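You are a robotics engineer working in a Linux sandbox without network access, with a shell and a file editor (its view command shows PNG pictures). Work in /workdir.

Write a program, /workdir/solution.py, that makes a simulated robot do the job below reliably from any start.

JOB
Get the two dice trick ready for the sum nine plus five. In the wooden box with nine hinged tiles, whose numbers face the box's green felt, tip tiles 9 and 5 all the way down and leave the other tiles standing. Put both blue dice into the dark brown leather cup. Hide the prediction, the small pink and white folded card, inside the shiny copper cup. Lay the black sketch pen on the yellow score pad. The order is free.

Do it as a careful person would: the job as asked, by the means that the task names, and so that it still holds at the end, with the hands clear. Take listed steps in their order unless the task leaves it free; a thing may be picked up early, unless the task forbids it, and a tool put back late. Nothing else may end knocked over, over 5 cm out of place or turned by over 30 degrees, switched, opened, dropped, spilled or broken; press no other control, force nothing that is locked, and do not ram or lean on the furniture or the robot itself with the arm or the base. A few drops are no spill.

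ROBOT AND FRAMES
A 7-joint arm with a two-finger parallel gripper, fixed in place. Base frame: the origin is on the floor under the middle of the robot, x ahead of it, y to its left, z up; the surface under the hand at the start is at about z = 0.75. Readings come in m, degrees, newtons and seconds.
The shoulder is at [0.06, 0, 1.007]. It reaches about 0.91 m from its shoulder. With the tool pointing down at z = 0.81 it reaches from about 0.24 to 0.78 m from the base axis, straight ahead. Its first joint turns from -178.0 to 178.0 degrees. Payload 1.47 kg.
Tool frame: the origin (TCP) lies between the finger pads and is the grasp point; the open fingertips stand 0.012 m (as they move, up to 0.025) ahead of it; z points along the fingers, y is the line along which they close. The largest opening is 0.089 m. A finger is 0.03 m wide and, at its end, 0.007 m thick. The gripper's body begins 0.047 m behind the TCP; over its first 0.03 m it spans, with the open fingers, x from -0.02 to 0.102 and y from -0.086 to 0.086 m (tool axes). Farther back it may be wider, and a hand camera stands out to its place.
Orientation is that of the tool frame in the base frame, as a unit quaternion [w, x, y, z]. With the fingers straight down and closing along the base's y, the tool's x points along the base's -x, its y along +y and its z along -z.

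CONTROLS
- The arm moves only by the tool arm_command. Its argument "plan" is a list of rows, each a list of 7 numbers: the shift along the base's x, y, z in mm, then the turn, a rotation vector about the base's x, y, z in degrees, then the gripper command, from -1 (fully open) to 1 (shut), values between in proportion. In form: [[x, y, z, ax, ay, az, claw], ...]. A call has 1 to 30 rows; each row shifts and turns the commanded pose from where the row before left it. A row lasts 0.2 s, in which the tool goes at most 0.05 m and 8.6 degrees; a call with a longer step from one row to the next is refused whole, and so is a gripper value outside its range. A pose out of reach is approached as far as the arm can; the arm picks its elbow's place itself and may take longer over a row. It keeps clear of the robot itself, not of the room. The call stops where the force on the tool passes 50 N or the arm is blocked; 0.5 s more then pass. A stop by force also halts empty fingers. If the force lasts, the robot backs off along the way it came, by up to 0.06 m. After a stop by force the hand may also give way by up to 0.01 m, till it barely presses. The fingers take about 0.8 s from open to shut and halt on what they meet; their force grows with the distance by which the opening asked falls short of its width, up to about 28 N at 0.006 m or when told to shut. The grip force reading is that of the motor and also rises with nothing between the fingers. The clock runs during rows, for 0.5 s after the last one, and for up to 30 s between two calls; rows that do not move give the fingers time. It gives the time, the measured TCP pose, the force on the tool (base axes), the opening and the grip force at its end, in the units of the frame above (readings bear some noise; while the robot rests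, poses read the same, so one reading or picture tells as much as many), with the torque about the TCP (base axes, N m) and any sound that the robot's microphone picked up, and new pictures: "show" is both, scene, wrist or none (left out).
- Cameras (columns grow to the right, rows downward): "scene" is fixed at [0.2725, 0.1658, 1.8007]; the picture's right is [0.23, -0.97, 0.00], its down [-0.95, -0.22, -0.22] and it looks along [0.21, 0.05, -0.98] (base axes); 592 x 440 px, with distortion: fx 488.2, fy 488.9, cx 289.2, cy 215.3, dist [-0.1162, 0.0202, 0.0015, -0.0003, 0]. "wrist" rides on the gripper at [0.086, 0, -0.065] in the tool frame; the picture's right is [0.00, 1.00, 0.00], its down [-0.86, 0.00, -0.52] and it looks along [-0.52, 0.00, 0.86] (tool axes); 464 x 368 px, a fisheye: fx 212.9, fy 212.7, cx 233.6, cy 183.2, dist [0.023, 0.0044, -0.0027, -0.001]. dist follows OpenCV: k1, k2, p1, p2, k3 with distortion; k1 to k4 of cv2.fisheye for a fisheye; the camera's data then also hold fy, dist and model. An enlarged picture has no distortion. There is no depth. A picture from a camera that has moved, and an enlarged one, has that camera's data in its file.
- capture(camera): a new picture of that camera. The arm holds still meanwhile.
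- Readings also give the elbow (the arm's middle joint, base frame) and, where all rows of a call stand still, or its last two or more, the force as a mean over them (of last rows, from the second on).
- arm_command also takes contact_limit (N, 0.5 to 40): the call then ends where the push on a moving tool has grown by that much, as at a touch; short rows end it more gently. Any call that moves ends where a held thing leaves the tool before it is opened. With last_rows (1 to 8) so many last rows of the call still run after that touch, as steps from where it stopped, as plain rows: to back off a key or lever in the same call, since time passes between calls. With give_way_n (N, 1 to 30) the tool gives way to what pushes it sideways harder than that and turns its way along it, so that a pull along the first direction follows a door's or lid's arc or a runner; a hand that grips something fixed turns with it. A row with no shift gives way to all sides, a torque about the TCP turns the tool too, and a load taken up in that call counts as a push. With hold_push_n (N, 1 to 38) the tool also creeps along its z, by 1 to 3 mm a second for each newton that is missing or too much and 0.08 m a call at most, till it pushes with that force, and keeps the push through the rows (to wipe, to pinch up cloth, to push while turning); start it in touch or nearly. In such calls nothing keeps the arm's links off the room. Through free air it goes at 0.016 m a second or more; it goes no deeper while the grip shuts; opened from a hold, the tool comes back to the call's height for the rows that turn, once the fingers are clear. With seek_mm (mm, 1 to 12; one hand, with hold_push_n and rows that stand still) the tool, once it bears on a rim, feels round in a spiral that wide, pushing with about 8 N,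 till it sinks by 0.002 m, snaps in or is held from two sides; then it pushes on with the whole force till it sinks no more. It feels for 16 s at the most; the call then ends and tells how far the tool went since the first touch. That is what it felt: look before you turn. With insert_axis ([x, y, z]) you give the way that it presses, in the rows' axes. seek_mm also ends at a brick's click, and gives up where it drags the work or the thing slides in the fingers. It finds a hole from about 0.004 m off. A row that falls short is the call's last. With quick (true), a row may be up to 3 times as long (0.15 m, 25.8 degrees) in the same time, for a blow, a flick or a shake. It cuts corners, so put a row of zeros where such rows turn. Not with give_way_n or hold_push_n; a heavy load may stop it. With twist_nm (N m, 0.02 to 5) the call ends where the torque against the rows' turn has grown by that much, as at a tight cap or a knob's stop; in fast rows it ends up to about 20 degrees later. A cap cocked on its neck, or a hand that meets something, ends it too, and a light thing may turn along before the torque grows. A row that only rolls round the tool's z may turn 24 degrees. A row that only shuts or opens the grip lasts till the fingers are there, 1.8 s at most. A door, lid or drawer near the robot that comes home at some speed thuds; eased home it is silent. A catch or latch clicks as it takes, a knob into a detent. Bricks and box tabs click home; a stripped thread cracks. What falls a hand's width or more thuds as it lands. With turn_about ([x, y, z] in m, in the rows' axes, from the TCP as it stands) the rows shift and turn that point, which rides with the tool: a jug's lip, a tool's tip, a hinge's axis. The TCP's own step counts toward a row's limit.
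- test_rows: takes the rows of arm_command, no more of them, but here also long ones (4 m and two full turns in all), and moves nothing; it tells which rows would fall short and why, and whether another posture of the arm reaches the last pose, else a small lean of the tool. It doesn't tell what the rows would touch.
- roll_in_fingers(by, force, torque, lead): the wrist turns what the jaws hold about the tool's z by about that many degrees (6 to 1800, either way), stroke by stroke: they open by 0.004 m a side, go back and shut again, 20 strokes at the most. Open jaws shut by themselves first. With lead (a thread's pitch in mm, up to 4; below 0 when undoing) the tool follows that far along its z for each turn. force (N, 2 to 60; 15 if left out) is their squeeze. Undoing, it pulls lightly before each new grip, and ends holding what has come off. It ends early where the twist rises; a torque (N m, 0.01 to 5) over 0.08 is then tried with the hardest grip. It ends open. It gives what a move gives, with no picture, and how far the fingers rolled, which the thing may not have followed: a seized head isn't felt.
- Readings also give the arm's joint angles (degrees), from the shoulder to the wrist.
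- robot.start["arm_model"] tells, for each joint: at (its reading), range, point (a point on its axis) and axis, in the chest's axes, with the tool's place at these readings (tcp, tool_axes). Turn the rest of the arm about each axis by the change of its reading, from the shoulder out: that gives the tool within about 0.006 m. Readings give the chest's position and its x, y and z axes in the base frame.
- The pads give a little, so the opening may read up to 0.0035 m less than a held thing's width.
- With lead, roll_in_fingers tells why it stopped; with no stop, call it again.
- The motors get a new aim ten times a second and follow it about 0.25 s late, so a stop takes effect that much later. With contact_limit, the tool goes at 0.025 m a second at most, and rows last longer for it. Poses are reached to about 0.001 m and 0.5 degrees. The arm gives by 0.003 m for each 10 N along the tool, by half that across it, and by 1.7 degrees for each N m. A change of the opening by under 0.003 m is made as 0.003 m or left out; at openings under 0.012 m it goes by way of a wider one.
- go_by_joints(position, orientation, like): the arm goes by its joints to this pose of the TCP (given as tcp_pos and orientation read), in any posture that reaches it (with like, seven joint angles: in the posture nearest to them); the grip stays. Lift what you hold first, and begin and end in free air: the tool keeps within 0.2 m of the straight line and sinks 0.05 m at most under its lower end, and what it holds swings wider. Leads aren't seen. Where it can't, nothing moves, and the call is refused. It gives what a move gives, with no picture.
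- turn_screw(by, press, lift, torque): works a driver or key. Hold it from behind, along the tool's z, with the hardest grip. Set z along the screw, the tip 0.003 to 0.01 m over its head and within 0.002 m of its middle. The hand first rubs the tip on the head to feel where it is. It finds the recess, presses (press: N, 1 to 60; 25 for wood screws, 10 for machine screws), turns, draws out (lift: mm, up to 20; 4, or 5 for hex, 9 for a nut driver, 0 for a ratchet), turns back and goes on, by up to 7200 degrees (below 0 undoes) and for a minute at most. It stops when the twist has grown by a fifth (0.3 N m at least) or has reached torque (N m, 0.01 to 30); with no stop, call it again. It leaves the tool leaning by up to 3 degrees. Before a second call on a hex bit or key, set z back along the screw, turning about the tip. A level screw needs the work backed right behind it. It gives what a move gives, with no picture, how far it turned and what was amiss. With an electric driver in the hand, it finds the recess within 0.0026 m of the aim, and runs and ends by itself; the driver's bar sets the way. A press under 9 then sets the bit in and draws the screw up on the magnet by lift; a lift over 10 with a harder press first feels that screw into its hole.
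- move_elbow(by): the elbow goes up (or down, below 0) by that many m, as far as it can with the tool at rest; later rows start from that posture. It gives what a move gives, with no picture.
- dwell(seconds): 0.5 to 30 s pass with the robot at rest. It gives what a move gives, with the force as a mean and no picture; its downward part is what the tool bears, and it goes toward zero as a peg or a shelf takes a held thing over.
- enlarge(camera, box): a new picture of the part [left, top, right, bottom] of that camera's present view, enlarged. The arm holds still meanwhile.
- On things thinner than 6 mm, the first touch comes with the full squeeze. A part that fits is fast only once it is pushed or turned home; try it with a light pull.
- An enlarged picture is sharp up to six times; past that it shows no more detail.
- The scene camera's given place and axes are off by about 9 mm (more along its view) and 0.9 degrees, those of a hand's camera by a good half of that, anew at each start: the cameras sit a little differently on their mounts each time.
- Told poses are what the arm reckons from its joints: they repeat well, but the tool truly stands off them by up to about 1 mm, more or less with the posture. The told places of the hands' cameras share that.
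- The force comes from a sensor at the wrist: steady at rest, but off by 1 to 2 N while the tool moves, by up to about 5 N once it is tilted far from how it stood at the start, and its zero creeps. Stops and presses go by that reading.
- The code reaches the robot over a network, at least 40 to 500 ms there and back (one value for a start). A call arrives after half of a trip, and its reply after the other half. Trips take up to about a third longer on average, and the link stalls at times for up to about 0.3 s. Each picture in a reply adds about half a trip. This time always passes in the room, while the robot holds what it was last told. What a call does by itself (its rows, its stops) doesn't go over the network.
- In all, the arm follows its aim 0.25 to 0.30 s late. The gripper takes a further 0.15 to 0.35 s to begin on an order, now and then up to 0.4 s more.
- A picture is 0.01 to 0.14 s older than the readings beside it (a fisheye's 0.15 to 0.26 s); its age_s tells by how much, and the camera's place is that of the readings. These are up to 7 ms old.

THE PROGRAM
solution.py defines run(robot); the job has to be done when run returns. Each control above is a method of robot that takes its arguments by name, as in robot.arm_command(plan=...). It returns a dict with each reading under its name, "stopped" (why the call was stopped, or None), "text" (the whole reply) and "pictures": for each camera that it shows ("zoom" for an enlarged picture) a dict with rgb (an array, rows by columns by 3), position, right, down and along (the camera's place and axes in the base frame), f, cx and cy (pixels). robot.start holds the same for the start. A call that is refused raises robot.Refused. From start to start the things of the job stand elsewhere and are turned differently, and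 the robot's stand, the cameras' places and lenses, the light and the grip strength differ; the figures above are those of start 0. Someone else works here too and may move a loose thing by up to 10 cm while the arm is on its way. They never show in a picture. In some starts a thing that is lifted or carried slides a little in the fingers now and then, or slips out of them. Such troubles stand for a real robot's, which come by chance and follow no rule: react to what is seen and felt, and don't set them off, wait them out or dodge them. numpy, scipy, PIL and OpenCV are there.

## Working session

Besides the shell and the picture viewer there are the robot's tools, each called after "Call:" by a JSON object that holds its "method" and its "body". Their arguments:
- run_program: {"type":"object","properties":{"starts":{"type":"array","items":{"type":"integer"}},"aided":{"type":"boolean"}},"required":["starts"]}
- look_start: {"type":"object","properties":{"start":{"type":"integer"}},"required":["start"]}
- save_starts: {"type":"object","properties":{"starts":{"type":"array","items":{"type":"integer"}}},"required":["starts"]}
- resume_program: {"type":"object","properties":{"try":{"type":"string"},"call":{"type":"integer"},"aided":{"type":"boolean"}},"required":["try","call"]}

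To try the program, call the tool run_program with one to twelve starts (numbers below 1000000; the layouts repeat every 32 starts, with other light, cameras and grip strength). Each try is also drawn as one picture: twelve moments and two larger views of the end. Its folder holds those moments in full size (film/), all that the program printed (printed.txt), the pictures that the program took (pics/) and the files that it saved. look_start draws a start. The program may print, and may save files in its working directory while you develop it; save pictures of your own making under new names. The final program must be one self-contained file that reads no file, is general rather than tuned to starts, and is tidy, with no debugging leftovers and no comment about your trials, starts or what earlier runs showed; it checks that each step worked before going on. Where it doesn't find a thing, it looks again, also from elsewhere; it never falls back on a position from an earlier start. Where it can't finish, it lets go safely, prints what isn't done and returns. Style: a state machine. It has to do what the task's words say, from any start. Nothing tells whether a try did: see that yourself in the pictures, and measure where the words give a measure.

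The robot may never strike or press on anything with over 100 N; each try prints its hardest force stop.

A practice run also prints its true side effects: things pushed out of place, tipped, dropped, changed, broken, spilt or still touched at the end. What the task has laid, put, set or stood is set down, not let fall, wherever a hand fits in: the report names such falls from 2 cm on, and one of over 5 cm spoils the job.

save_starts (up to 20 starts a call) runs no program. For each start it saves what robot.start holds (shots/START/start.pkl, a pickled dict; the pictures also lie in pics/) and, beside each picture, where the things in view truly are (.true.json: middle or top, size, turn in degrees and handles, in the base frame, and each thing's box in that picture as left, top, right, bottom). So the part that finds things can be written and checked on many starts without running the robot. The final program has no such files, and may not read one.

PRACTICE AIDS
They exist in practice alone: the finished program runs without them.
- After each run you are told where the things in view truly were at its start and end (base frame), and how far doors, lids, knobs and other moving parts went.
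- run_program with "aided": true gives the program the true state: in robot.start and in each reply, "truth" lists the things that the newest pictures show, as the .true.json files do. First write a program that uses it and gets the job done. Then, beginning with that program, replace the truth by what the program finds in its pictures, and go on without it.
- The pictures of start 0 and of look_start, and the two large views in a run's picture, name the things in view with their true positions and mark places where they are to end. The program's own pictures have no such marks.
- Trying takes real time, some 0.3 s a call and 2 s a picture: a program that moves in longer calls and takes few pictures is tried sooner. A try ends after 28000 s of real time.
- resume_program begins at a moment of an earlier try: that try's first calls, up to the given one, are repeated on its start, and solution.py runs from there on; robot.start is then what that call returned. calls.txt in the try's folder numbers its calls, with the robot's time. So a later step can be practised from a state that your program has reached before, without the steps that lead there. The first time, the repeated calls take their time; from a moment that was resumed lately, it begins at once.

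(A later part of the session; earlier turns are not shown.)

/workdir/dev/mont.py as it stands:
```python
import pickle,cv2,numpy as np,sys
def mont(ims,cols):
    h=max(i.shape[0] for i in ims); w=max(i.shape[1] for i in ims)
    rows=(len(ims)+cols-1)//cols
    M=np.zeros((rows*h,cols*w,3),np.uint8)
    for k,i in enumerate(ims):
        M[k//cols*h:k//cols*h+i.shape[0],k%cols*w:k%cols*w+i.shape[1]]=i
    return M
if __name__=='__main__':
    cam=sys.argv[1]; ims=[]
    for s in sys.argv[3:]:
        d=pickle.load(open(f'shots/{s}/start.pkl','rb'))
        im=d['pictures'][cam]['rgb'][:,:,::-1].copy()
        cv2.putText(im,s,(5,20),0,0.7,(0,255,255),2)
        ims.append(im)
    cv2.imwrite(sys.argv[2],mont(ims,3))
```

Call:
{"method": "run_program", "body": {"starts": [79,72,89,74,69,91]}}

```text
start 79: the program ran to its end; ended at 596 s after 297 calls; force stops 0; side effects: none; picture: runs/013_start79/film.png
truly, at the start (base frame, m): number nine tile middle [0.527, 0.34, 0.789], turned to -0.0 degrees (shut 0.0, open 118.0); number five tile middle [0.61, 0.257, 0.789], turned to -0.0 degrees (shut 0.0, open 118.0); blue die middle [0.537, 0.091, 0.759], turned 20.0 degrees; dice cup middle [0.329, 0.501, 0.794], turned -127.0 degrees; blue die middle [0.694, 0.062, 0.759], turned 51.0 degrees; folded card middle [0.633, -0.157, 0.75], turned 159.0 degrees; conjuring cup middle [0.554, 0.695, 0.79], turned 112.0 degrees; black sketch pen middle [0.34, 0.219, 0.755], turned -40.0 degrees; score pad middle [0.845, -0.187, 0.754], turned -177.0 degrees
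truly, at the end (base frame, m): number nine tile middle [0.546, 0.36, 0.766], turned to 118.0 degrees (shut 0.0, open 118.0); number five tile middle [0.63, 0.277, 0.766], turned to 118.0 degrees (shut 0.0, open 118.0); blue die middle [0.34, 0.517, 0.764], turned -59.0 degrees; dice cup middle [0.329, 0.501, 0.794], turned -127.0 degrees; blue die middle [0.329, 0.498, 0.764], turned 153.0 degrees; folded card middle [0.56, 0.702, 0.776], turned 41.0 degrees; conjuring cup middle [0.554, 0.695, 0.79], turned 112.0 degrees; black sketch pen middle [0.849, -0.185, 0.763], turned 74.0 degrees; score pad middle [0.845, -0.187, 0.754], turned -177.0 degrees; number eight tile middle [0.547, 0.319, 0.789], turned to -0.0 degrees (shut 0.0, open 118.0); number seven tile middle [0.568, 0.298, 0.789], turned to -0.0 degrees (shut 0.0, open 118.0); number six tile middle [0.589, 0.278, 0.789], turned to -0.0 degrees (shut 0.0, open 118.0); number tile box middle [0.657, 0.304, 0.768], turned 135.0 degrees; number four tile middle [0.631, 0.236, 0.789], turned to -0.0 degrees (shut 0.0, open 118.0); number three tile middle [0.652, 0.215, 0.789], turned to -0.0 degrees (shut 0.0, open 118.0)
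truly, parts that move: number nine tile turns from 0 (shut) to 118 (open) degrees: -0 at the start, -0 to 118 on the way, 118 at the end; number five tile turns from 0 (shut) to 118 (open) degrees: -0 at the start, -0 to 118 on the way, 118 at the end; dice drawer slides from 0 (shut) to 300 (open) mm: 0 at the start, 0 to 0 on the way, 0 at the end; number eight tile turns from 0 (shut) to 118 (open) degrees: -0 at the start, -0 to -0 on the way, -0 at the end; number seven tile turns from 0 (shut) to 118 (open) degrees: -0 at the start, -0 to -0 on the way, -0 at the end; number six tile turns from 0 (shut) to 118 (open) degrees: -0 at the start, -0 to -0 on the way, -0 at the end; number four tile turns from 0 (shut) to 118 (open) degrees: -0 at the start, -0 to -0 on the way, -0 at the end; number three tile turns from 0 (shut) to 118 (open) degrees: -0 at the start, -0 to -0 on the way, -0 at the end
pick: the card is nowhere to be seen
pick: the card is nowhere to be seen
Not done: the card in the copper cup
end t 595.8

start 72: the program ran to its end; ended at 359 s after 182 calls; force stops 0; side effects: none; picture: runs/013_start72/film.png
truly, at the start (base frame, m): number nine tile middle [0.527, 0.34, 0.789], turned to -0.0 degrees (shut 0.0, open 118.0); number five tile middle [0.61, 0.257, 0.789], turned to -0.0 degrees (shut 0.0, open 118.0); blue die middle [0.509, 0.028, 0.759], turned -64.0 degrees; dice cup middle [0.391, 0.366, 0.794], turned 63.0 degrees; blue die middle [0.547, -0.058, 0.759], turned -178.0 degrees; folded card middle [0.69, -0.142, 0.75], turned -127.0 degrees; conjuring cup middle [0.496, 0.714, 0.79], turned -147.0 degrees; black sketch pen middle [0.34, 0.218, 0.755], turned -40.0 degrees; score pad middle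 [0.868, -0.153, 0.754], turned -110.0 degrees; pen cap middle [0.296, 0.256, 0.755], turned -40.0 degrees; white die middle [0.17, 0.728, 0.758], turned 5.0 degrees
truly, at the end (base frame, m): number nine tile middle [0.546, 0.36, 0.766], turned to 118.0 degrees (shut 0.0, open 118.0); number five tile middle [0.63, 0.276, 0.766], turned to 118.0 degrees (shut 0.0, open 118.0); dice cup middle [0.391, 0.366, 0.794], turned 63.0 degrees; blue die middle [0.391, 0.365, 0.764], turned -135.0 degrees; folded card middle [0.495, 0.725, 0.775], turned 70.0 degrees; conjuring cup middle [0.496, 0.714, 0.79], turned -147.0 degrees; black sketch pen middle [0.869, -0.155, 0.763], turned -1.0 degrees; score pad middle [0.868, -0.153, 0.754], turned -110.0 degrees; number eight tile middle [0.548, 0.319, 0.789], turned to -0.0 degrees (shut 0.0, open 118.0); number seven tile middle [0.568, 0.298, 0.789], turned to -0.0 degrees (shut 0.0, open 118.0); number six tile middle [0.589, 0.277, 0.789], turned to -0.0 degrees (shut 0.0, open 118.0); folded card leaf middle [0.497, 0.711, 0.78], turned to -0.9 degrees (shut -50.0, open 120.0); number tile box middle [0.658, 0.304, 0.768], turned 135.0 degrees; number four tile middle [0.631, 0.236, 0.789], turned to -0.0 degrees (shut 0.0, open 118.0); number three tile middle [0.652, 0.215, 0.789], turned to -0.0 degrees (shut 0.0, open 118.0)
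truly, parts that move: number nine tile turns from 0 (shut) to 118 (open) degrees: -0 at the start, -0 to 118 on the way, 118 at the end; number five tile turns from 0 (shut) to 118 (open) degrees: -0 at the start, -0 to 118 on the way, 118 at the end; dice drawer slides from 0 (shut) to 300 (open) mm: 0 at the start, 0 to 0 on the way, 0 at the end; number eight tile turns from 0 (shut) to 118 (open) degrees: -0 at the start, -0 to -0 on the way, -0 at the end; number seven tile turns from 0 (shut) to 118 (open) degrees: -0 at the start, -0 to -0 on the way, -0 at the end; number six tile turns from 0 (shut) to 118 (open) degrees: -0 at the start, -0 to -0 on the way, -0 at the end; number four tile turns from 0 (shut) to 118 (open) degrees: -0 at the start, -0 to -0 on the way, -0 at the end; number three tile turns from 0 (shut) to 118 (open) degrees: -0 at the start, -0 to -0 on the way, -0 at the end
pick: the fingers missed the card
The trick is ready.
end t 358.7

start 89: the program ran to its end; ended at 476 s after 307 calls; force stops 0; side effects: none; picture: runs/013_start89/film.png
truly, at the start (base frame, m): number nine tile middle [0.491, 0.446, 0.789], turned to -0.0 degrees (shut 0.0, open 118.0); number five tile middle [0.575, 0.363, 0.789], turned to -0.0 degrees (shut 0.0, open 118.0); blue die middle [0.548, 0.257, 0.759], turned -39.0 degrees; dice cup middle [0.162, 0.557, 0.794], turned 33.0 degrees; blue die middle [0.343, 0.419, 0.759], turned 130.0 degrees; folded card middle [0.494, 0.317, 0.75], turned -145.0 degrees; conjuring cup middle [0.428, 0.794, 0.79], turned -155.0 degrees; black sketch pen middle [0.304, 0.325, 0.755], turned -40.0 degrees; score pad middle [0.74, -0.087, 0.754], turned 122.0 degrees
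truly, at the end (base frame, m): number nine tile middle [0.511, 0.466, 0.766], turned to 118.0 degrees (shut 0.0, open 118.0); number five tile middle [0.594, 0.383, 0.766], turned to 118.0 degrees (shut 0.0, open 118.0); blue die middle [0.161, 0.559, 0.764], turned -9.0 degrees; dice cup middle [0.162, 0.557, 0.794], turned 33.0 degrees; folded card middle [0.385, 0.713, 0.776], turned 96.0 degrees; conjuring cup middle [0.384, 0.704, 0.79], turned -154.0 degrees; black sketch pen middle [0.733, -0.088, 0.763], turned -168.0 degrees; score pad middle [0.74, -0.087, 0.754], turned 122.0 degrees; number eight tile middle [0.512, 0.425, 0.789], turned to -0.0 degrees (shut 0.0, open 118.0); number seven tile middle [0.533, 0.405, 0.789], turned to -0.0 degrees (shut 0.0, open 118.0); number six tile middle [0.554, 0.384, 0.789], turned to -0.0 degrees (shut 0.0, open 118.0); number four tile middle [0.595, 0.342, 0.789], turned to -0.0 degrees (shut 0.0, open 118.0); number tile box middle [0.622, 0.41, 0.768], turned 135.0 degrees; number three tile middle [0.616, 0.321, 0.789], turned to -0.0 degrees (shut 0.0, open 118.0); folded card leaf middle [0.378, 0.699, 0.776], turned to 0.8 degrees (shut -50.0, open 120.0); number two tile middle [0.637, 0.3, 0.789], turned to -0.0 degrees (shut 0.0, open 118.0)
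truly, parts that move: number nine tile turns from 0 (shut) to 118 (open) degrees: -0 at the start, -0 to 118 on the way, 118 at the end; number five tile turns from 0 (shut) to 118 (open) degrees: -0 at the start, -0 to 118 on the way, 118 at the end; number eight tile turns from 0 (shut) to 118 (open) degrees: -0 at the start, -0 to -0 on the way, -0 at the end; number seven tile turns from 0 (shut) to 118 (open) degrees: -0 at the start, -0 to -0 on the way, -0 at the end; number six tile turns from 0 (shut) to 118 (open) degrees: -0 at the start, -0 to -0 on the way, -0 at the end; folded card leaf turns from -50 (shut) to 120 (open) degrees: 0.3 at the start, -16.1 to 4 on the way, 0.8 at the end; number four tile turns from 0 (shut) to 118 (open) degrees: -0 at the start, -0 to -0 on the way, -0 at the end; number three tile turns from 0 (shut) to 118 (open) degrees: -0 at the start, -0 to -0 on the way, -0 at the end
deliver: the copper cup is not where it was
pick: the card is nowhere to be seen
pick: the card is nowhere to be seen
Not done: the card in the copper cup
end t 475.8

start 74: the program ran to its end; ended at 229 s after 180 calls; force stops 0; side effects: folded card leaf is still touched; picture: runs/013_start74/film.png
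truly, at the start (base frame, m): number nine tile middle [0.491, 0.517, 0.789], turned to -0.0 degrees (shut 0.0, open 118.0); number five tile middle [0.575, 0.434, 0.789], turned to -0.0 degrees (shut 0.0, open 118.0); blue die middle [0.311, 0.315, 0.759], turned -143.0 degrees; dice cup middle [0.254, 0.607, 0.794], turned -143.0 degrees; blue die middle [0.369, 0.301, 0.759], turned -120.0 degrees; folded card middle [0.437, 0.462, 0.75], turned 124.0 degrees; conjuring cup middle [0.254, 0.814, 0.79], turned 151.0 degrees; black sketch pen middle [0.304, 0.395, 0.755], turned -40.0 degrees; score pad middle [0.75, 0.166, 0.754], turned -102.0 degrees; folded card leaf middle [0.443, 0.466, 0.764], turned to 0.3 degrees (shut -50.0, open 120.0); number six tile middle [0.554, 0.454, 0.789], turned to -0.0 degrees (shut 0.0, open 118.0); pen cap middle [0.261, 0.432, 0.755], turned -40.0 degrees; number seven tile middle [0.533, 0.475, 0.789], turned to -0.0 degrees (shut 0.0, open 118.0); number four tile middle [0.595, 0.413, 0.789], turned to -0.0 degrees (shut 0.0, open 118.0); number eight tile middle [0.512, 0.496, 0.789], turned to -0.0 degrees (shut 0.0, open 118.0); number three tile middle [0.616, 0.392, 0.789], turned to -0.0 degrees (shut 0.0, open 118.0)
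truly, at the end (base frame, m): number nine tile middle [0.492, 0.518, 0.789], turned to -0.0 degrees (shut 0.0, open 118.0); dice cup middle [0.254, 0.607, 0.794], turned -143.0 degrees; folded card middle [0.473, 0.456, 0.777], turned 175.0 degrees; conjuring cup middle [0.254, 0.814, 0.79], turned 151.0 degrees; black sketch pen middle [0.304, 0.395, 0.755], turned -40.0 degrees; score pad middle [0.75, 0.166, 0.754], turned -102.0 degrees; folded card leaf middle [0.467, 0.468, 0.786], turned to 3.8 degrees (shut -50.0, open 120.0); number eight tile middle [0.513, 0.497, 0.789], turned to -0.0 degrees (shut 0.0, open 118.0); number seven tile middle [0.534, 0.476, 0.789], turned to -0.0 degrees (shut 0.0, open 118.0); number six tile middle [0.555, 0.455, 0.789], turned to -0.0 degrees (shut 0.0, open 118.0); number four tile middle [0.596, 0.413, 0.789], turned to -0.0 degrees (shut 0.0, open 118.0); number tile box middle [0.623, 0.481, 0.768], turned 135.0 degrees; pen cap middle [0.261, 0.432, 0.755], turned -40.0 degrees; number three tile middle [0.617, 0.392, 0.789], turned to -0.0 degrees (shut 0.0, open 118.0); number two tile middle [0.638, 0.371, 0.789], turned to -0.0 degrees (shut 0.0, open 118.0); number one tile middle [0.659, 0.35, 0.789], turned to -0.0 degrees (shut 0.0, open 118.0)
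truly, parts that move: number nine tile turns from 0 (shut) to 118 (open) degrees: -0 at the start, -0 to -0 on the way, -0 at the end; number five tile turns from 0 (shut) to 118 (open) degrees: -0 at the start, -0 to -0 on the way, -0 at the end; folded card leaf turns from -50 (shut) to 120 (open) degrees: 0.3 at the start, -23.7 to 4.6 on the way, 3.8 at the end; number six tile turns from 0 (shut) to 118 (open) degrees: -0 at the start, -0 to -0 on the way, -0 at the end; number seven tile turns from 0 (shut) to 118 (open) degrees: -0 at the start, -0 to -0 on the way, -0 at the end; number four tile turns from 0 (shut) to 118 (open) degrees: -0 at the start, -0 to -0 on the way, -0 at the end; number eight tile turns from 0 (shut) to 118 (open) degrees: -0 at the start, -0 to -0 on the way, -0 at the end; number three tile turns from 0 (shut) to 118 (open) degrees: -0 at the start, -0 to -0 on the way, -0 at the end
deliver: the copper cup is not where it was
deliver: the copper cup is not where it was
deliver: the copper cup is not where it was
deliver: the copper cup is not where it was
deliver: the copper cup is not where it was
deliver: the copper cup is not where it was
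deliver: the copper cup is not where it was
deliver: the copper cup is not where it was
deliver: the copper cup is not where it was
deliver: the copper cup is not where it was
deliver: the copper cup is not where it was
deliver: the copper cup is not where it was
put_back: stopped in row 6: the force on the tool changed by as much as was asked; the commanded pos
put_back: stopped in row 6: the force on the tool changed by as much as was asked; the commanded pos
put_back: stopped in row 6: the force on the tool changed by as much as was asked; the commanded pos
put_back: stopped in row 6: the force on the tool changed by as much as was asked; the commanded pos
put_back: stopped in row 7: the force on the tool changed by as much as was asked; the commanded pos
put_back: stopped in row 7: the force on the tool changed by as much as was asked; the commanded pos
Not done: both blue dice in the leather cup; the card in the copper cup; the pen on the score pad; t
end t 229.3

start 69: the program ran to its end; ended at 544 s after 286 calls; force stops 0; side effects: none; picture: runs/013_start69/film.png
truly, at the start (base frame, m): number nine tile middle [0.421, 0.446, 0.789], turned to -0.0 degrees (shut 0.0, open 118.0); number five tile middle [0.504, 0.363, 0.789], turned to -0.0 degrees (shut 0.0, open 118.0); blue die middle [0.307, 0.509, 0.759], turned 51.0 degrees; dice cup middle [0.34, 0.387, 0.794], turned -27.0 degrees; blue die middle [0.55, 0.173, 0.759], turned 96.0 degrees; folded card middle [0.455, 0.049, 0.75], turned -48.0 degrees; conjuring cup middle [0.18, 0.762, 0.79], turned 146.0 degrees; black sketch pen middle [0.234, 0.324, 0.755], turned -40.0 degrees; score pad middle [0.764, -0.076, 0.754], turned -92.0 degrees; pen cap middle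 [0.19, 0.362, 0.755], turned -40.0 degrees; number eight tile middle [0.441, 0.425, 0.789], turned to -0.0 degrees (shut 0.0, open 118.0); number seven tile middle [0.462, 0.404, 0.789], turned to -0.0 degrees (shut 0.0, open 118.0); number six tile middle [0.483, 0.383, 0.789], turned to -0.0 degrees (shut 0.0, open 118.0)
truly, at the end (base frame, m): number nine tile middle [0.44, 0.466, 0.766], turned to 118.0 degrees (shut 0.0, open 118.0); number five tile middle [0.524, 0.382, 0.766], turned to 118.0 degrees (shut 0.0, open 118.0); blue die middle [0.342, 0.387, 0.764], turned 56.0 degrees; dice cup middle [0.34, 0.387, 0.794], turned -27.0 degrees; blue die middle [0.55, 0.173, 0.759], turned 96.0 degrees; folded card middle [0.177, 0.776, 0.776], turned -59.0 degrees; conjuring cup middle [0.18, 0.762, 0.79], turned 146.0 degrees; black sketch pen middle [0.762, -0.08, 0.763], turned -162.0 degrees; score pad middle [0.764, -0.076, 0.754], turned -92.0 degrees; number eight tile middle [0.441, 0.425, 0.789], turned to -0.0 degrees (shut 0.0, open 118.0); number seven tile middle [0.462, 0.404, 0.789], turned to -0.0 degrees (shut 0.0, open 118.0); number six tile middle [0.483, 0.383, 0.789], turned to -0.0 degrees (shut 0.0, open 118.0); number four tile middle [0.525, 0.342, 0.789], turned to -0.0 degrees (shut 0.0, open 118.0); number tile box middle [0.552, 0.41, 0.768], turned 135.0 degrees; number three tile middle [0.546, 0.321, 0.789], turned to -0.0 degrees (shut 0.0, open 118.0); number two tile middle [0.567, 0.3, 0.789], turned to -0.0 degrees (shut 0.0, open 118.0)
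truly, parts that move: number nine tile turns from 0 (shut) to 118 (open) degrees: -0 at the start, -0 to 118 on the way, 118 at the end; number five tile turns from 0 (shut) to 118 (open) degrees: -0 at the start, -0 to 118 on the way, 118 at the end; number eight tile turns from 0 (shut) to 118 (open) degrees: -0 at the start, -0 to -0 on the way, -0 at the end; number seven tile turns from 0 (shut) to 118 (open) degrees: -0 at the start, -0 to -0 on the way, -0 at the end; number six tile turns from 0 (shut) to 118 (open) degrees: -0 at the start, -0 to -0 on the way, -0 at the end; number four tile turns from 0 (shut) to 118 (open) degrees: -0 at the start, -0 to -0 on the way, -0 at the end; number three tile turns from 0 (shut) to 118 (open) degrees: -0 at the start, -0 to -0 on the way, -0 at the end; number two tile turns from 0 (shut) to 118 (open) degrees: -0 at the start, -0 to -0 on the way, -0 at the end
pick: the card is nowhere to be seen
pick: that place is out of reach
pick: that place is out of reach
Not done: the card in the copper cup
end t 543.6

start 91: the program ran to its end; ended at 268 s after 155 calls; force stops 0; side effects: none; picture: runs/013_start91/film.png
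truly, at the start (base frame, m): number nine tile middle [0.491, 0.446, 0.789], turned to -0.0 degrees (shut 0.0, open 118.0); number five tile middle [0.575, 0.363, 0.789], turned to -0.0 degrees (shut 0.0, open 118.0); blue die middle [0.258, 0.295, 0.759], turned 93.0 degrees; dice cup middle [0.399, 0.4, 0.794], turned 120.0 degrees; blue die middle [0.379, 0.207, 0.759], turned -91.0 degrees; folded card middle [0.596, 0.018, 0.75], turned -97.0 degrees; conjuring cup middle [0.464, 0.685, 0.79], turned 4.0 degrees; black sketch pen middle [0.304, 0.325, 0.755], turned -40.0 degrees; score pad middle [0.843, 0.053, 0.754], turned -79.0 degrees; folded card leaf middle [0.588, 0.019, 0.764], turned to 0.3 degrees (shut -50.0, open 120.0); number three tile middle [0.616, 0.321, 0.789], turned to -0.0 degrees (shut 0.0, open 118.0); number four tile middle [0.595, 0.342, 0.789], turned to -0.0 degrees (shut 0.0, open 118.0); number two tile middle [0.637, 0.3, 0.789], turned to -0.0 degrees (shut 0.0, open 118.0); number one tile middle [0.658, 0.279, 0.789], turned to -0.0 degrees (shut 0.0, open 118.0); pen cap middle [0.261, 0.362, 0.755], turned -40.0 degrees; number six tile middle [0.554, 0.384, 0.789], turned to -0.0 degrees (shut 0.0, open 118.0)
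truly, at the end (base frame, m): number nine tile middle [0.511, 0.466, 0.766], turned to 118.0 degrees (shut 0.0, open 118.0); number five tile middle [0.594, 0.383, 0.766], turned to 118.0 degrees (shut 0.0, open 118.0); blue die middle [0.397, 0.399, 0.764], turned 49.0 degrees; dice cup middle [0.399, 0.4, 0.794], turned 120.0 degrees; blue die middle [0.417, 0.405, 0.764], turned -70.0 degrees; folded card middle [0.465, 0.686, 0.788], turned 74.0 degrees; conjuring cup middle [0.464, 0.685, 0.79], turned 4.0 degrees; black sketch pen middle [0.847, 0.053, 0.763], turned 0.0 degrees; score pad middle [0.843, 0.053, 0.754], turned -79.0 degrees; number eight tile middle [0.512, 0.425, 0.789], turned to -0.0 degrees (shut 0.0, open 118.0); number seven tile middle [0.533, 0.405, 0.789], turned to -0.0 degrees (shut 0.0, open 118.0); number six tile middle [0.554, 0.384, 0.789], turned to -0.0 degrees (shut 0.0, open 118.0); folded card leaf middle [0.47, 0.68, 0.801], turned to 0.5 degrees (shut -50.0, open 120.0); number four tile middle [0.595, 0.342, 0.789], turned to -0.0 degrees (shut 0.0, open 118.0); number tile box middle [0.622, 0.41, 0.768], turned 135.0 degrees; number three tile middle [0.616, 0.321, 0.789], turned to -0.0 degrees (shut 0.0, open 118.0)
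truly, parts that move: number nine tile turns from 0 (shut) to 118 (open) degrees: -0 at the start, -0 to 118 on the way, 118 at the end; number five tile turns from 0 (shut) to 118 (open) degrees: -0 at the start, -0 to 118 on the way, 118 at the end; folded card leaf turns from -50 (shut) to 120 (open) degrees: 0.3 at the start, -0.9 to 1.6 on the way, 0.5 at the end; number three tile turns from 0 (shut) to 118 (open) degrees: -0 at the start, -0 to -0 on the way, -0 at the end; number four tile turns from 0 (shut) to 118 (open) degrees: -0 at the start, -0 to -0 on the way, -0 at the end; number two tile turns from 0 (shut) to 118 (open) degrees: -0 at the start, -0 to -0 on the way, -0 at the end; number one tile turns from 0 (shut) to 118 (open) degrees: -0 at the start, -0 to -0 on the way, -0 at the end; number six tile turns from 0 (shut) to 118 (open) degrees: -0 at the start, -0 to -0 on the way, -0 at the end
The trick is ready.
end t 268.0
```

```bash
cd /workdir && for s in 79 72 89 74 69 91; do echo "== $s"; grep -v "pad\|box\|tiles\| pen \|aim tip" runs/013_start$s/dev.txt | grep "inside\|card\|copper\|shut\|stop\|mount" | cut -c1-120 | awk '!/examine copper/ || c++<3' | head -24; done
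```

```text
== 79
  inside unred 0 mm2
  shut 0.018 [0.0, 0.0, 0.3]
  inside unred 311 mm2
  shut 0.018 [0.2, -0.2, 0.4]
  inside unred 676 mm2
  #26 t115 examine copper cup 0.92 (0.5540,0.6933,0.750,0d) d2.2
  inside unred 0 mm2
  #30 t128 examine card 0.88 (0.6322,-0.1552,0.750,159d) d7.0
  #32 t142 confirm card 0.86 (0.6334,-0.1562,0.750,159d) d1.6
  shut 0.0121 [-0.1, -0.3, 0.6]
  #34 t158 confirm copper cup 0.58 (0.5540,0.6908,0.750,0d) d2.5
  #36 t171 examine copper cup 0.91 (0.5541,0.6930,0.750,0d) d1.1
  inside unred 99 mm2
  #47 t207 examine card 0.32 (1.1336,-0.0705,0.750,124d,lie1) d12.3
  #63 t264 examine card -0.72 (0.1044,0.7406,0.750,45d,lie5) d4.3
  #67 t280 examine card -0.60 (0.1667,0.7245,0.750,44d,lie5) d5.0
  #71 t297 examine card 0.00 (0.4224,0.5765,0.750,22d,lie5) d79.0
  #75 t318 examine card -0.93 (0.0662,0.6851,0.750,111d,lie5) d33.3
pick: the card is nowhere to be seen
  #77 t333 examine copper cup 0.91 (0.5539,0.6931,0.750,0d) d1.8
  inside unred 80 mm2
  #81 t343 examine card -0.61 (0.1487,0.7845,0.750,45d,lie5) d6.1
  #104 t418 examine card -0.67 (0.1040,0.7400,0.750,45d,lie5) d3.5
  #108 t435 examine card 0.00 (0.3128,0.6321,0.750,-78d,lie2) d80.5
== 72
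  inside unred 0 mm2
  shut 0.0181 [0.3, 0.1, 0.1]
  inside unred 315 mm2
  shut 0.0181 [0.3, 0.0, 0.0]
  inside unred 697 mm2
  #26 t117 examine copper cup 0.92 (0.4954,0.7131,0.750,0d) d2.9
  inside unred 0 mm2
  #30 t130 examine card 0.92 (0.6850,-0.1432,0.750,-128d) d3.6
  #32 t146 confirm card 0.92 (0.6846,-0.1429,0.750,-128d) d0.5
  shut 0.0 [0.0, 0.1, 0.0]
pick: the fingers missed the card
  #34 t167 examine copper cup 0.92 (0.4954,0.7131,0.750,0d) d2.9
  inside unred 0 mm2
  #38 t180 examine card -10.71 (0.6594,-0.1765,0.750,-128d) d42.0
  #42 t193 examine card 0.92 (0.6938,-0.0835,0.750,-105d) d4.3
  #44 t209 confirm card 0.92 (0.6933,-0.0834,0.750,-105d) d0.5
  shut 0.0127 [-0.6, 0.2, 2.9]
  #46 t225 confirm copper cup 0.73 (0.4954,0.7131,0.750,0d) d0.0
  #48 t239 examine copper cup 0.90 (0.4957,0.7130,0.750,0d) d2.2
  inside unred 492 mm2
  shut 0.008 [0.2, 0.0, 0.2]
  [stop] 289.3 stopped in row 11: the force on the tool changed by as much as was asked; the commanded pose now lies on 
  inside unred 686 mm2
  inside unred 552 mm2
== 89
  inside unred 0 mm2
  shut 0.018 [0.1, 0.1, 0.4]
  inside unred 269 mm2
  shut 0.018 [0.2, 0.0, 0.4]
  inside unred 565 mm2
  #26 t94 examine copper cup 0.38 (0.3977,0.7352,0.750,0d) d67.1
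  inside unred 0 mm2
  #30 t104 examine card 0.92 (0.4890,0.3179,0.750,-146d) d0.7
  #32 t115 confirm card 0.95 (0.4896,0.3171,0.750,-144d) d1.0
  shut 0.012 [-1.4, -1.8, 4.6]
  #34 t127 confirm copper cup 0.00 (0.3867,0.7082,0.750,0d) d29.2
deliver: the copper cup is not where it was
  #36 t129 examine copper cup 0.54 (0.3837,0.7022,0.750,0d) d35.8
  #38 t130 confirm copper cup 0.61 (0.3827,0.7017,0.750,0d) d1.1
  #40 t141 examine copper cup 0.92 (0.3815,0.7031,0.750,0d) d0.5
  inside unred 39 mm2
  #51 t169 examine card 0.00 (0.3391,0.1543,0.750,45d,lie4) d70.0
  #67 t217 examine card 0.00 (0.3742,0.1142,0.750,45d) d48.0
pick: the card is nowhere to be seen
  inside unred 16 mm2
  #80 t259 examine card 0.00 (0.3382,0.1533,0.750,45d,lie3) d72.0
  #84 t278 examine card 0.00 (0.3144,0.1754,0.750,45d) d44.0
  #100 t326 examine card 0.00 (0.3729,0.1149,0.750,45d) d48.0
pick: the card is nowhere to be seen
== 74
  inside unred 0 mm2
  shut 0.0179 [-0.1, 0.2, 0.1]
  inside unred 298 mm2
  shut 0.0182 [-0.1, 0.1, 0.1]
  inside unred 683 mm2
  #26 t96 examine copper cup 0.90 (0.2552,0.8133,0.750,0d) d2.2
  inside unred 0 mm2
  #30 t106 examine card 0.93 (0.4394,0.4648,0.750,124d) d6.1
  #32 t120 confirm card 0.95 (0.4382,0.4639,0.750,124d) d1.5
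  shut 0.0118 [-0.2, 0.2, 0.6]
  #34 t132 confirm copper cup 0.00 (0.2557,0.8128,0.750,0d) d0.7
deliver: the copper cup is not where it was
  #36 t135 examine copper cup 0.53 (0.2548,0.8131,0.750,0d) d1.8
  #38 t137 confirm copper cup 0.00 (0.2558,0.8131,0.750,0d) d1.0
deliver: the copper cup is not where it was
  #40 t139 examine copper cup 0.52 (0.2553,0.8131,0.750,0d) d0.5
  #42 t141 confirm copper cup 0.00 (0.2553,0.8131,0.750,0d) d0.0
deliver: the copper cup is not where it was
  #46 t146 confirm copper cup 0.00 (0.2553,0.8131,0.750,0d) d0.5
deliver: the copper cup is not where it was
  #50 t150 confirm copper cup 0.00 (0.2565,0.8130,0.750,0d) d1.6
deliver: the copper cup is not where it was
  #54 t155 confirm copper cup 0.00 (0.2559,0.8131,0.750,0d) d0.5
deliver: the copper cup is not where it was
== 69
  inside unred 0 mm2
  shut 0.0179 [-0.3, 0.1, 0.2]
  inside unred 851 mm2
  #18 t67 examine copper cup 0.92 (0.1814,0.7589,0.750,0d) d1.0
  inside unred 0 mm2
  #22 t78 examine card 0.90 (0.4528,0.0437,0.750,-48d) d5.2
  #24 t92 confirm card 0.93 (0.4520,0.0430,0.750,-50d) d1.0
  shut 0.0144 [-0.2, -0.5, 2.3]
  #26 t106 confirm copper cup 0.72 (0.1814,0.7594,0.750,0d) d0.5
  #28 t118 examine copper cup 0.91 (0.1809,0.7589,0.750,0d) d1.0
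  inside unred 126 mm2
  #39 t148 examine card -0.71 (0.0456,0.8895,0.750,46d,lie5) d2.5
  #43 t164 examine card -43.72 (-0.0796,0.6613,0.750,-98d,lie5) d69.0
  #47 t185 examine card -0.57 (0.0627,0.8286,0.750,56d,lie5) d6.9
  #51 t202 examine card 0.00 (0.2078,0.2301,0.750,45d,lie2) d27.8
  #67 t254 examine card 0.00 (0.1561,0.2669,0.750,45d) d48.0
pick: the card is nowhere to be seen
  #69 t268 examine copper cup 0.90 (0.1809,0.7589,0.750,0d) d1.0
  inside unred 142 mm2
  #80 t299 examine card 0.00 (0.2074,0.2292,0.750,45d,lie2) d28.3
  #84 t319 examine card -42.49 (0.3184,0.1445,0.750,40d,lie3) d85.5
  #100 t371 examine card 0.00 (0.1531,0.2659,0.750,45d) d48.0
  #104 t392 examine card 0.61 (0.9377,0.3732,0.750,-75d,lie4) d29.0
  inside unred 129 mm2
== 91
  inside unred 0 mm2
  shut 0.018 [-0.1, 0.0, -0.3]
  inside unred 298 mm2
  shut 0.018 [-0.3, -0.2, -0.7]
  inside unred 647 mm2
  #26 t107 examine copper cup 0.92 (0.4629,0.6867,0.750,0d) d1.8
  inside unred 0 mm2
  #30 t119 examine card 0.91 (0.5919,0.0164,0.750,-98d) d3.9
  #32 t134 confirm card 0.94 (0.5908,0.0155,0.750,-98d) d1.4
  shut 0.0115 [-0.1, -0.1, 0.9]
  #34 t149 confirm copper cup 0.71 (0.4629,0.6867,0.750,0d) d0.0
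  #36 t161 examine copper cup 0.84 (0.4629,0.6862,0.750,0d) d1.8
  inside unred 1166 mm2
  shut 0.0079 [0.3, -0.2, -0.6]
  [stop] 206.9 stopped in row 10: the force on the tool changed by as much as was asked; the commanded pose now lies on 
  inside unred 633 mm2
  #54 t256 examine copper cup 0.85 (0.4627,0.6862,0.750,0d) d1.6
  inside unred 1135 mm2
```

```bash
cd /workdir; ls; wc -l src/*.py; cat build.sh; ls runs | tail -20; cat dev/log.py; cat dev/off.py; cat dev/sheet.py
```

```text
build.sh
dev
pics
runs
shots
solution.py
src
start0
tmp
  164 src/a_base.py
  397 src/b2_sight.py
  160 src/b_view.py
  117 src/c_arm.py
  153 src/d_plan.py
  330 src/e_job.py
 1321 total
#!/bin/bash
cd /workdir
cat src/a_base.py src/b_view.py src/b2_sight.py src/c_arm.py src/d_plan.py src/e_job.py "$@" > solution.py
python3 -c "import ast;ast.parse(open('solution.py').read())" && wc -l solution.py
006_start40
006_start47
007_start47
008_start34
008_start37
008_start40
008_start42
008_start53
008_start54
008_start59
009_start70
010_start70
011_start70
012_start66
013_start69
013_start72
013_start74
013_start79
013_start89
013_start91


# ---- development logging (not part of the final program)
import pickle as _pk, sys as _sys, time as _time
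_out=open('dev.txt','w')
import builtins as _b
def print(*a):
    _b.print(*a,file=_out,flush=True)
    if not str(a[0]).startswith('  '): _b.print(*[str(x)[:100] for x in a])
LOG=[]; TRUTH={}; TAG=['']; NOW=[0.0]
def _keep(reply):
    t=reply.get('truth')
    if 't' in reply: NOW[0]=reply['t']
    if t is not None: TRUTH['seen']=t
_note=Arm.note
def _n(self,reply):
    _keep(reply); self.reply=reply
    if reply.get('stopped'): print('  [stop]',reply['t'],reply['stopped'][:110],reply['tcp_pos'],reply['force'],reply['opening'])
    if 'sound' in reply.get('text','') or 'hear' in reply.get('text',''): print('  [sound]',reply['t'],[l for l in reply['text'].split('\n') if 'sound' in l or 'hear' in l])
    return _note(self,reply)
Arm.note=_n
_vi=View.__init__
def _v(self,picture,tool=np.eye(3),mount=np.zeros(6),tcp=None,opening=None):
    _vi(self,picture,tool,mount,tcp,opening)
    f=_sys._getframe(2); names=[]; name=''
    while f is not None and len(names)<3:
        names.append(f.f_code.co_name); name=name or f.f_locals.get('name',''); f=f.f_back
    self.index=len(LOG)
    LOG.append(dict(tag=names[0][:4]+' '+str(name),by=names,picture=picture,tool=tool,mount=np.array(mount),tcp=tcp,opening=opening,truth=TRUTH.get('seen'),t=NOW[0]))
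View.__init__=_v
def _p(p): return f"({p.foot[0]:.4f},{p.foot[1]:.4f},{p.foot[2]:.3f},{wrap(p.yaw):.0f}d"+(f",lie{p.lie}" if p.lie else "")+")"
def _wrapfit(name,fit):
    def f(views,guess,table):
        s,p=fit(views,guess,table); LOG[views[-1].index]['fit']=(name,s,p.foot,p.yaw,p.lie,guess.foot,guess.yaw,guess.lie,[v.index for v in views])
        print(f"  #{views[-1].index} t{NOW[0]:.0f} {_sys._getframe(1).f_code.co_name} {name} {s:.2f} {_p(p)} d{1000*apart(p.foot,guess.foot):.1f}"); return s,p
    return f
for _k in list(KINDS): KINDS[_k]=replace(KINDS[_k],fit=_wrapfit(_k,KINDS[_k].fit))
_choose=choose
def choose(options,extra=lambda aim:0.0):
    t0=_time.process_time(); c,aim=cheapest(options,extra)
    if aim is None: raise Setback("that place is out of reach")
    print(f"  aim {_sys._getframe(1).f_code.co_name} cost {c:.0f} (extra {extra(aim):.0f}) {np.round(aim.position,4)} roll {wrist_roll(aim.position,aim.axes):.0f} lean {np.degrees(np.arccos(min(1,-aim.axes[2,2]))):.0f} open {aim.opening} cpu {_time.process_time()-t0:.1f}")
    return aim
_inside=inside_cup
def inside_cup(view,cup,material,height):
    a=_inside(view,cup,material,height); print(f"  inside {material} {1e6*a:.0f} mm2"); return a
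_ts=tiles_down
def tiles_down(view,box):
    s=_ts(view,box); print('  tiles',s); return s
_so=Arm.set_opening
def _s(self,o):
    _so(self,o)
    if o==0: print('  shut',self.opening,self.reply['force'])
Arm.set_opening=_s
_sv=Scene.survey
def _survey(self):
    _sv(self); TRUTH['table']=self.table; TRUTH['mount']=self.arm.mount
    print('  mount',np.round(1000*self.arm.mount,1),{k:len(v) for k,v in self.leads.items()})
Scene.survey=_survey
_run=run
def run(robot):
    class P:
        def __getattr__(s,n):
            f=getattr(robot,n)
            if n in('capture','enlarge'):
                def g(**k):
                    r=f(**k); _keep(r); return r
                return g
            return f
    try: _run(P())
    finally:
        _pk.dump(LOG,open('log.pkl','wb')); np.save('mount.npy',TRUTH.get('mount',np.zeros(6))); np.save('table.npy',TRUTH.get('table',np.zeros(6))); print('end t',NOW[0])
import pickle,glob,sys,time,os
import numpy as np
for f in ('a_base','b_view','b2_sight','c_arm','d_plan','e_job'):
    exec(compile(open(f'/workdir/src/{f}.py').read(),f,'exec'),globals())
sys.path.insert(0,'/workdir/dev')
from mont import mont
RUNS=sorted(glob.glob('/workdir/runs/007_*')+glob.glob('/workdir/runs/008_*'))
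def load(run,calib=True):
    L=pickle.load(open(run+'/log.pkl','rb'))
    m=np.load(run+'/mount.npy') if calib and os.path.exists(run+'/mount.npy') else None
    V=[]
    for e in L:
        v=View(e['picture'],e['tool'],(m if m is not None else e['mount']) if e['tcp'] is not None else np.zeros(6),e['tcp'],e['opening']); v.tag=e['tag']; v.truth=e['truth']; v.by=e['by']; v.fit=e.get('fit'); V.append(v)
    return V
def truths(V):
    T={}; dice=[]
    for v in V:
        for t in v.truth or []:
            if t['name'] in('blue die',):
                if all(apart(t['centre'],d['centre'])>0.01 for d in dice): dice.append(t)
            else: T[t['name']]=t
    T['dice']=dice; return T
def save(ims,cols,w=None,out='/workdir/tmp/a.png'):
    o=[]
    for im in ims:
        im=np.asarray(im)
        if im.dtype==bool: im=im*255
        im=np.clip(im,0,255).astype(np.uint8)
        if im.ndim==2: im=np.dstack([im]*3)
        if w: im=cv2.resize(im,None,fx=w/im.shape[1],fy=w/im.shape[1],interpolation=cv2.INTER_AREA)
        o.append(im[:,:,::-1])
    cv2.imwrite(out,mont(o,cols))
import sys,pickle,cv2,numpy as np
sys.path.insert(0,'dev')
from mont import mont
def sheet(run,idx=None,cols=6,w=330,out='tmp/a.png'):
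    L=pickle.load(open(run+'/log.pkl','rb')); ims=[]
    for i,e in enumerate(L):
        if idx is not None and i not in idx: continue
        im=e['picture']['rgb'][:,:,::-1]; im=cv2.resize(im,None,fx=w/im.shape[1],fy=w/im.shape[1],interpolation=cv2.INTER_AREA)
        cv2.putText(im,f"{i} {e['tag']}",(3,12),0,0.45,(0,255,255),1); ims.append(im)
    cv2.imwrite(out,mont(ims,cols)); print(len(L))
if __name__=='__main__':
    a=sys.argv
    sheet(a[1],eval(a[2]) if len(a)>2 else None,int(a[3]) if len(a)>3 else 6,int(a[4]) if len(a)>4 else 330)
```

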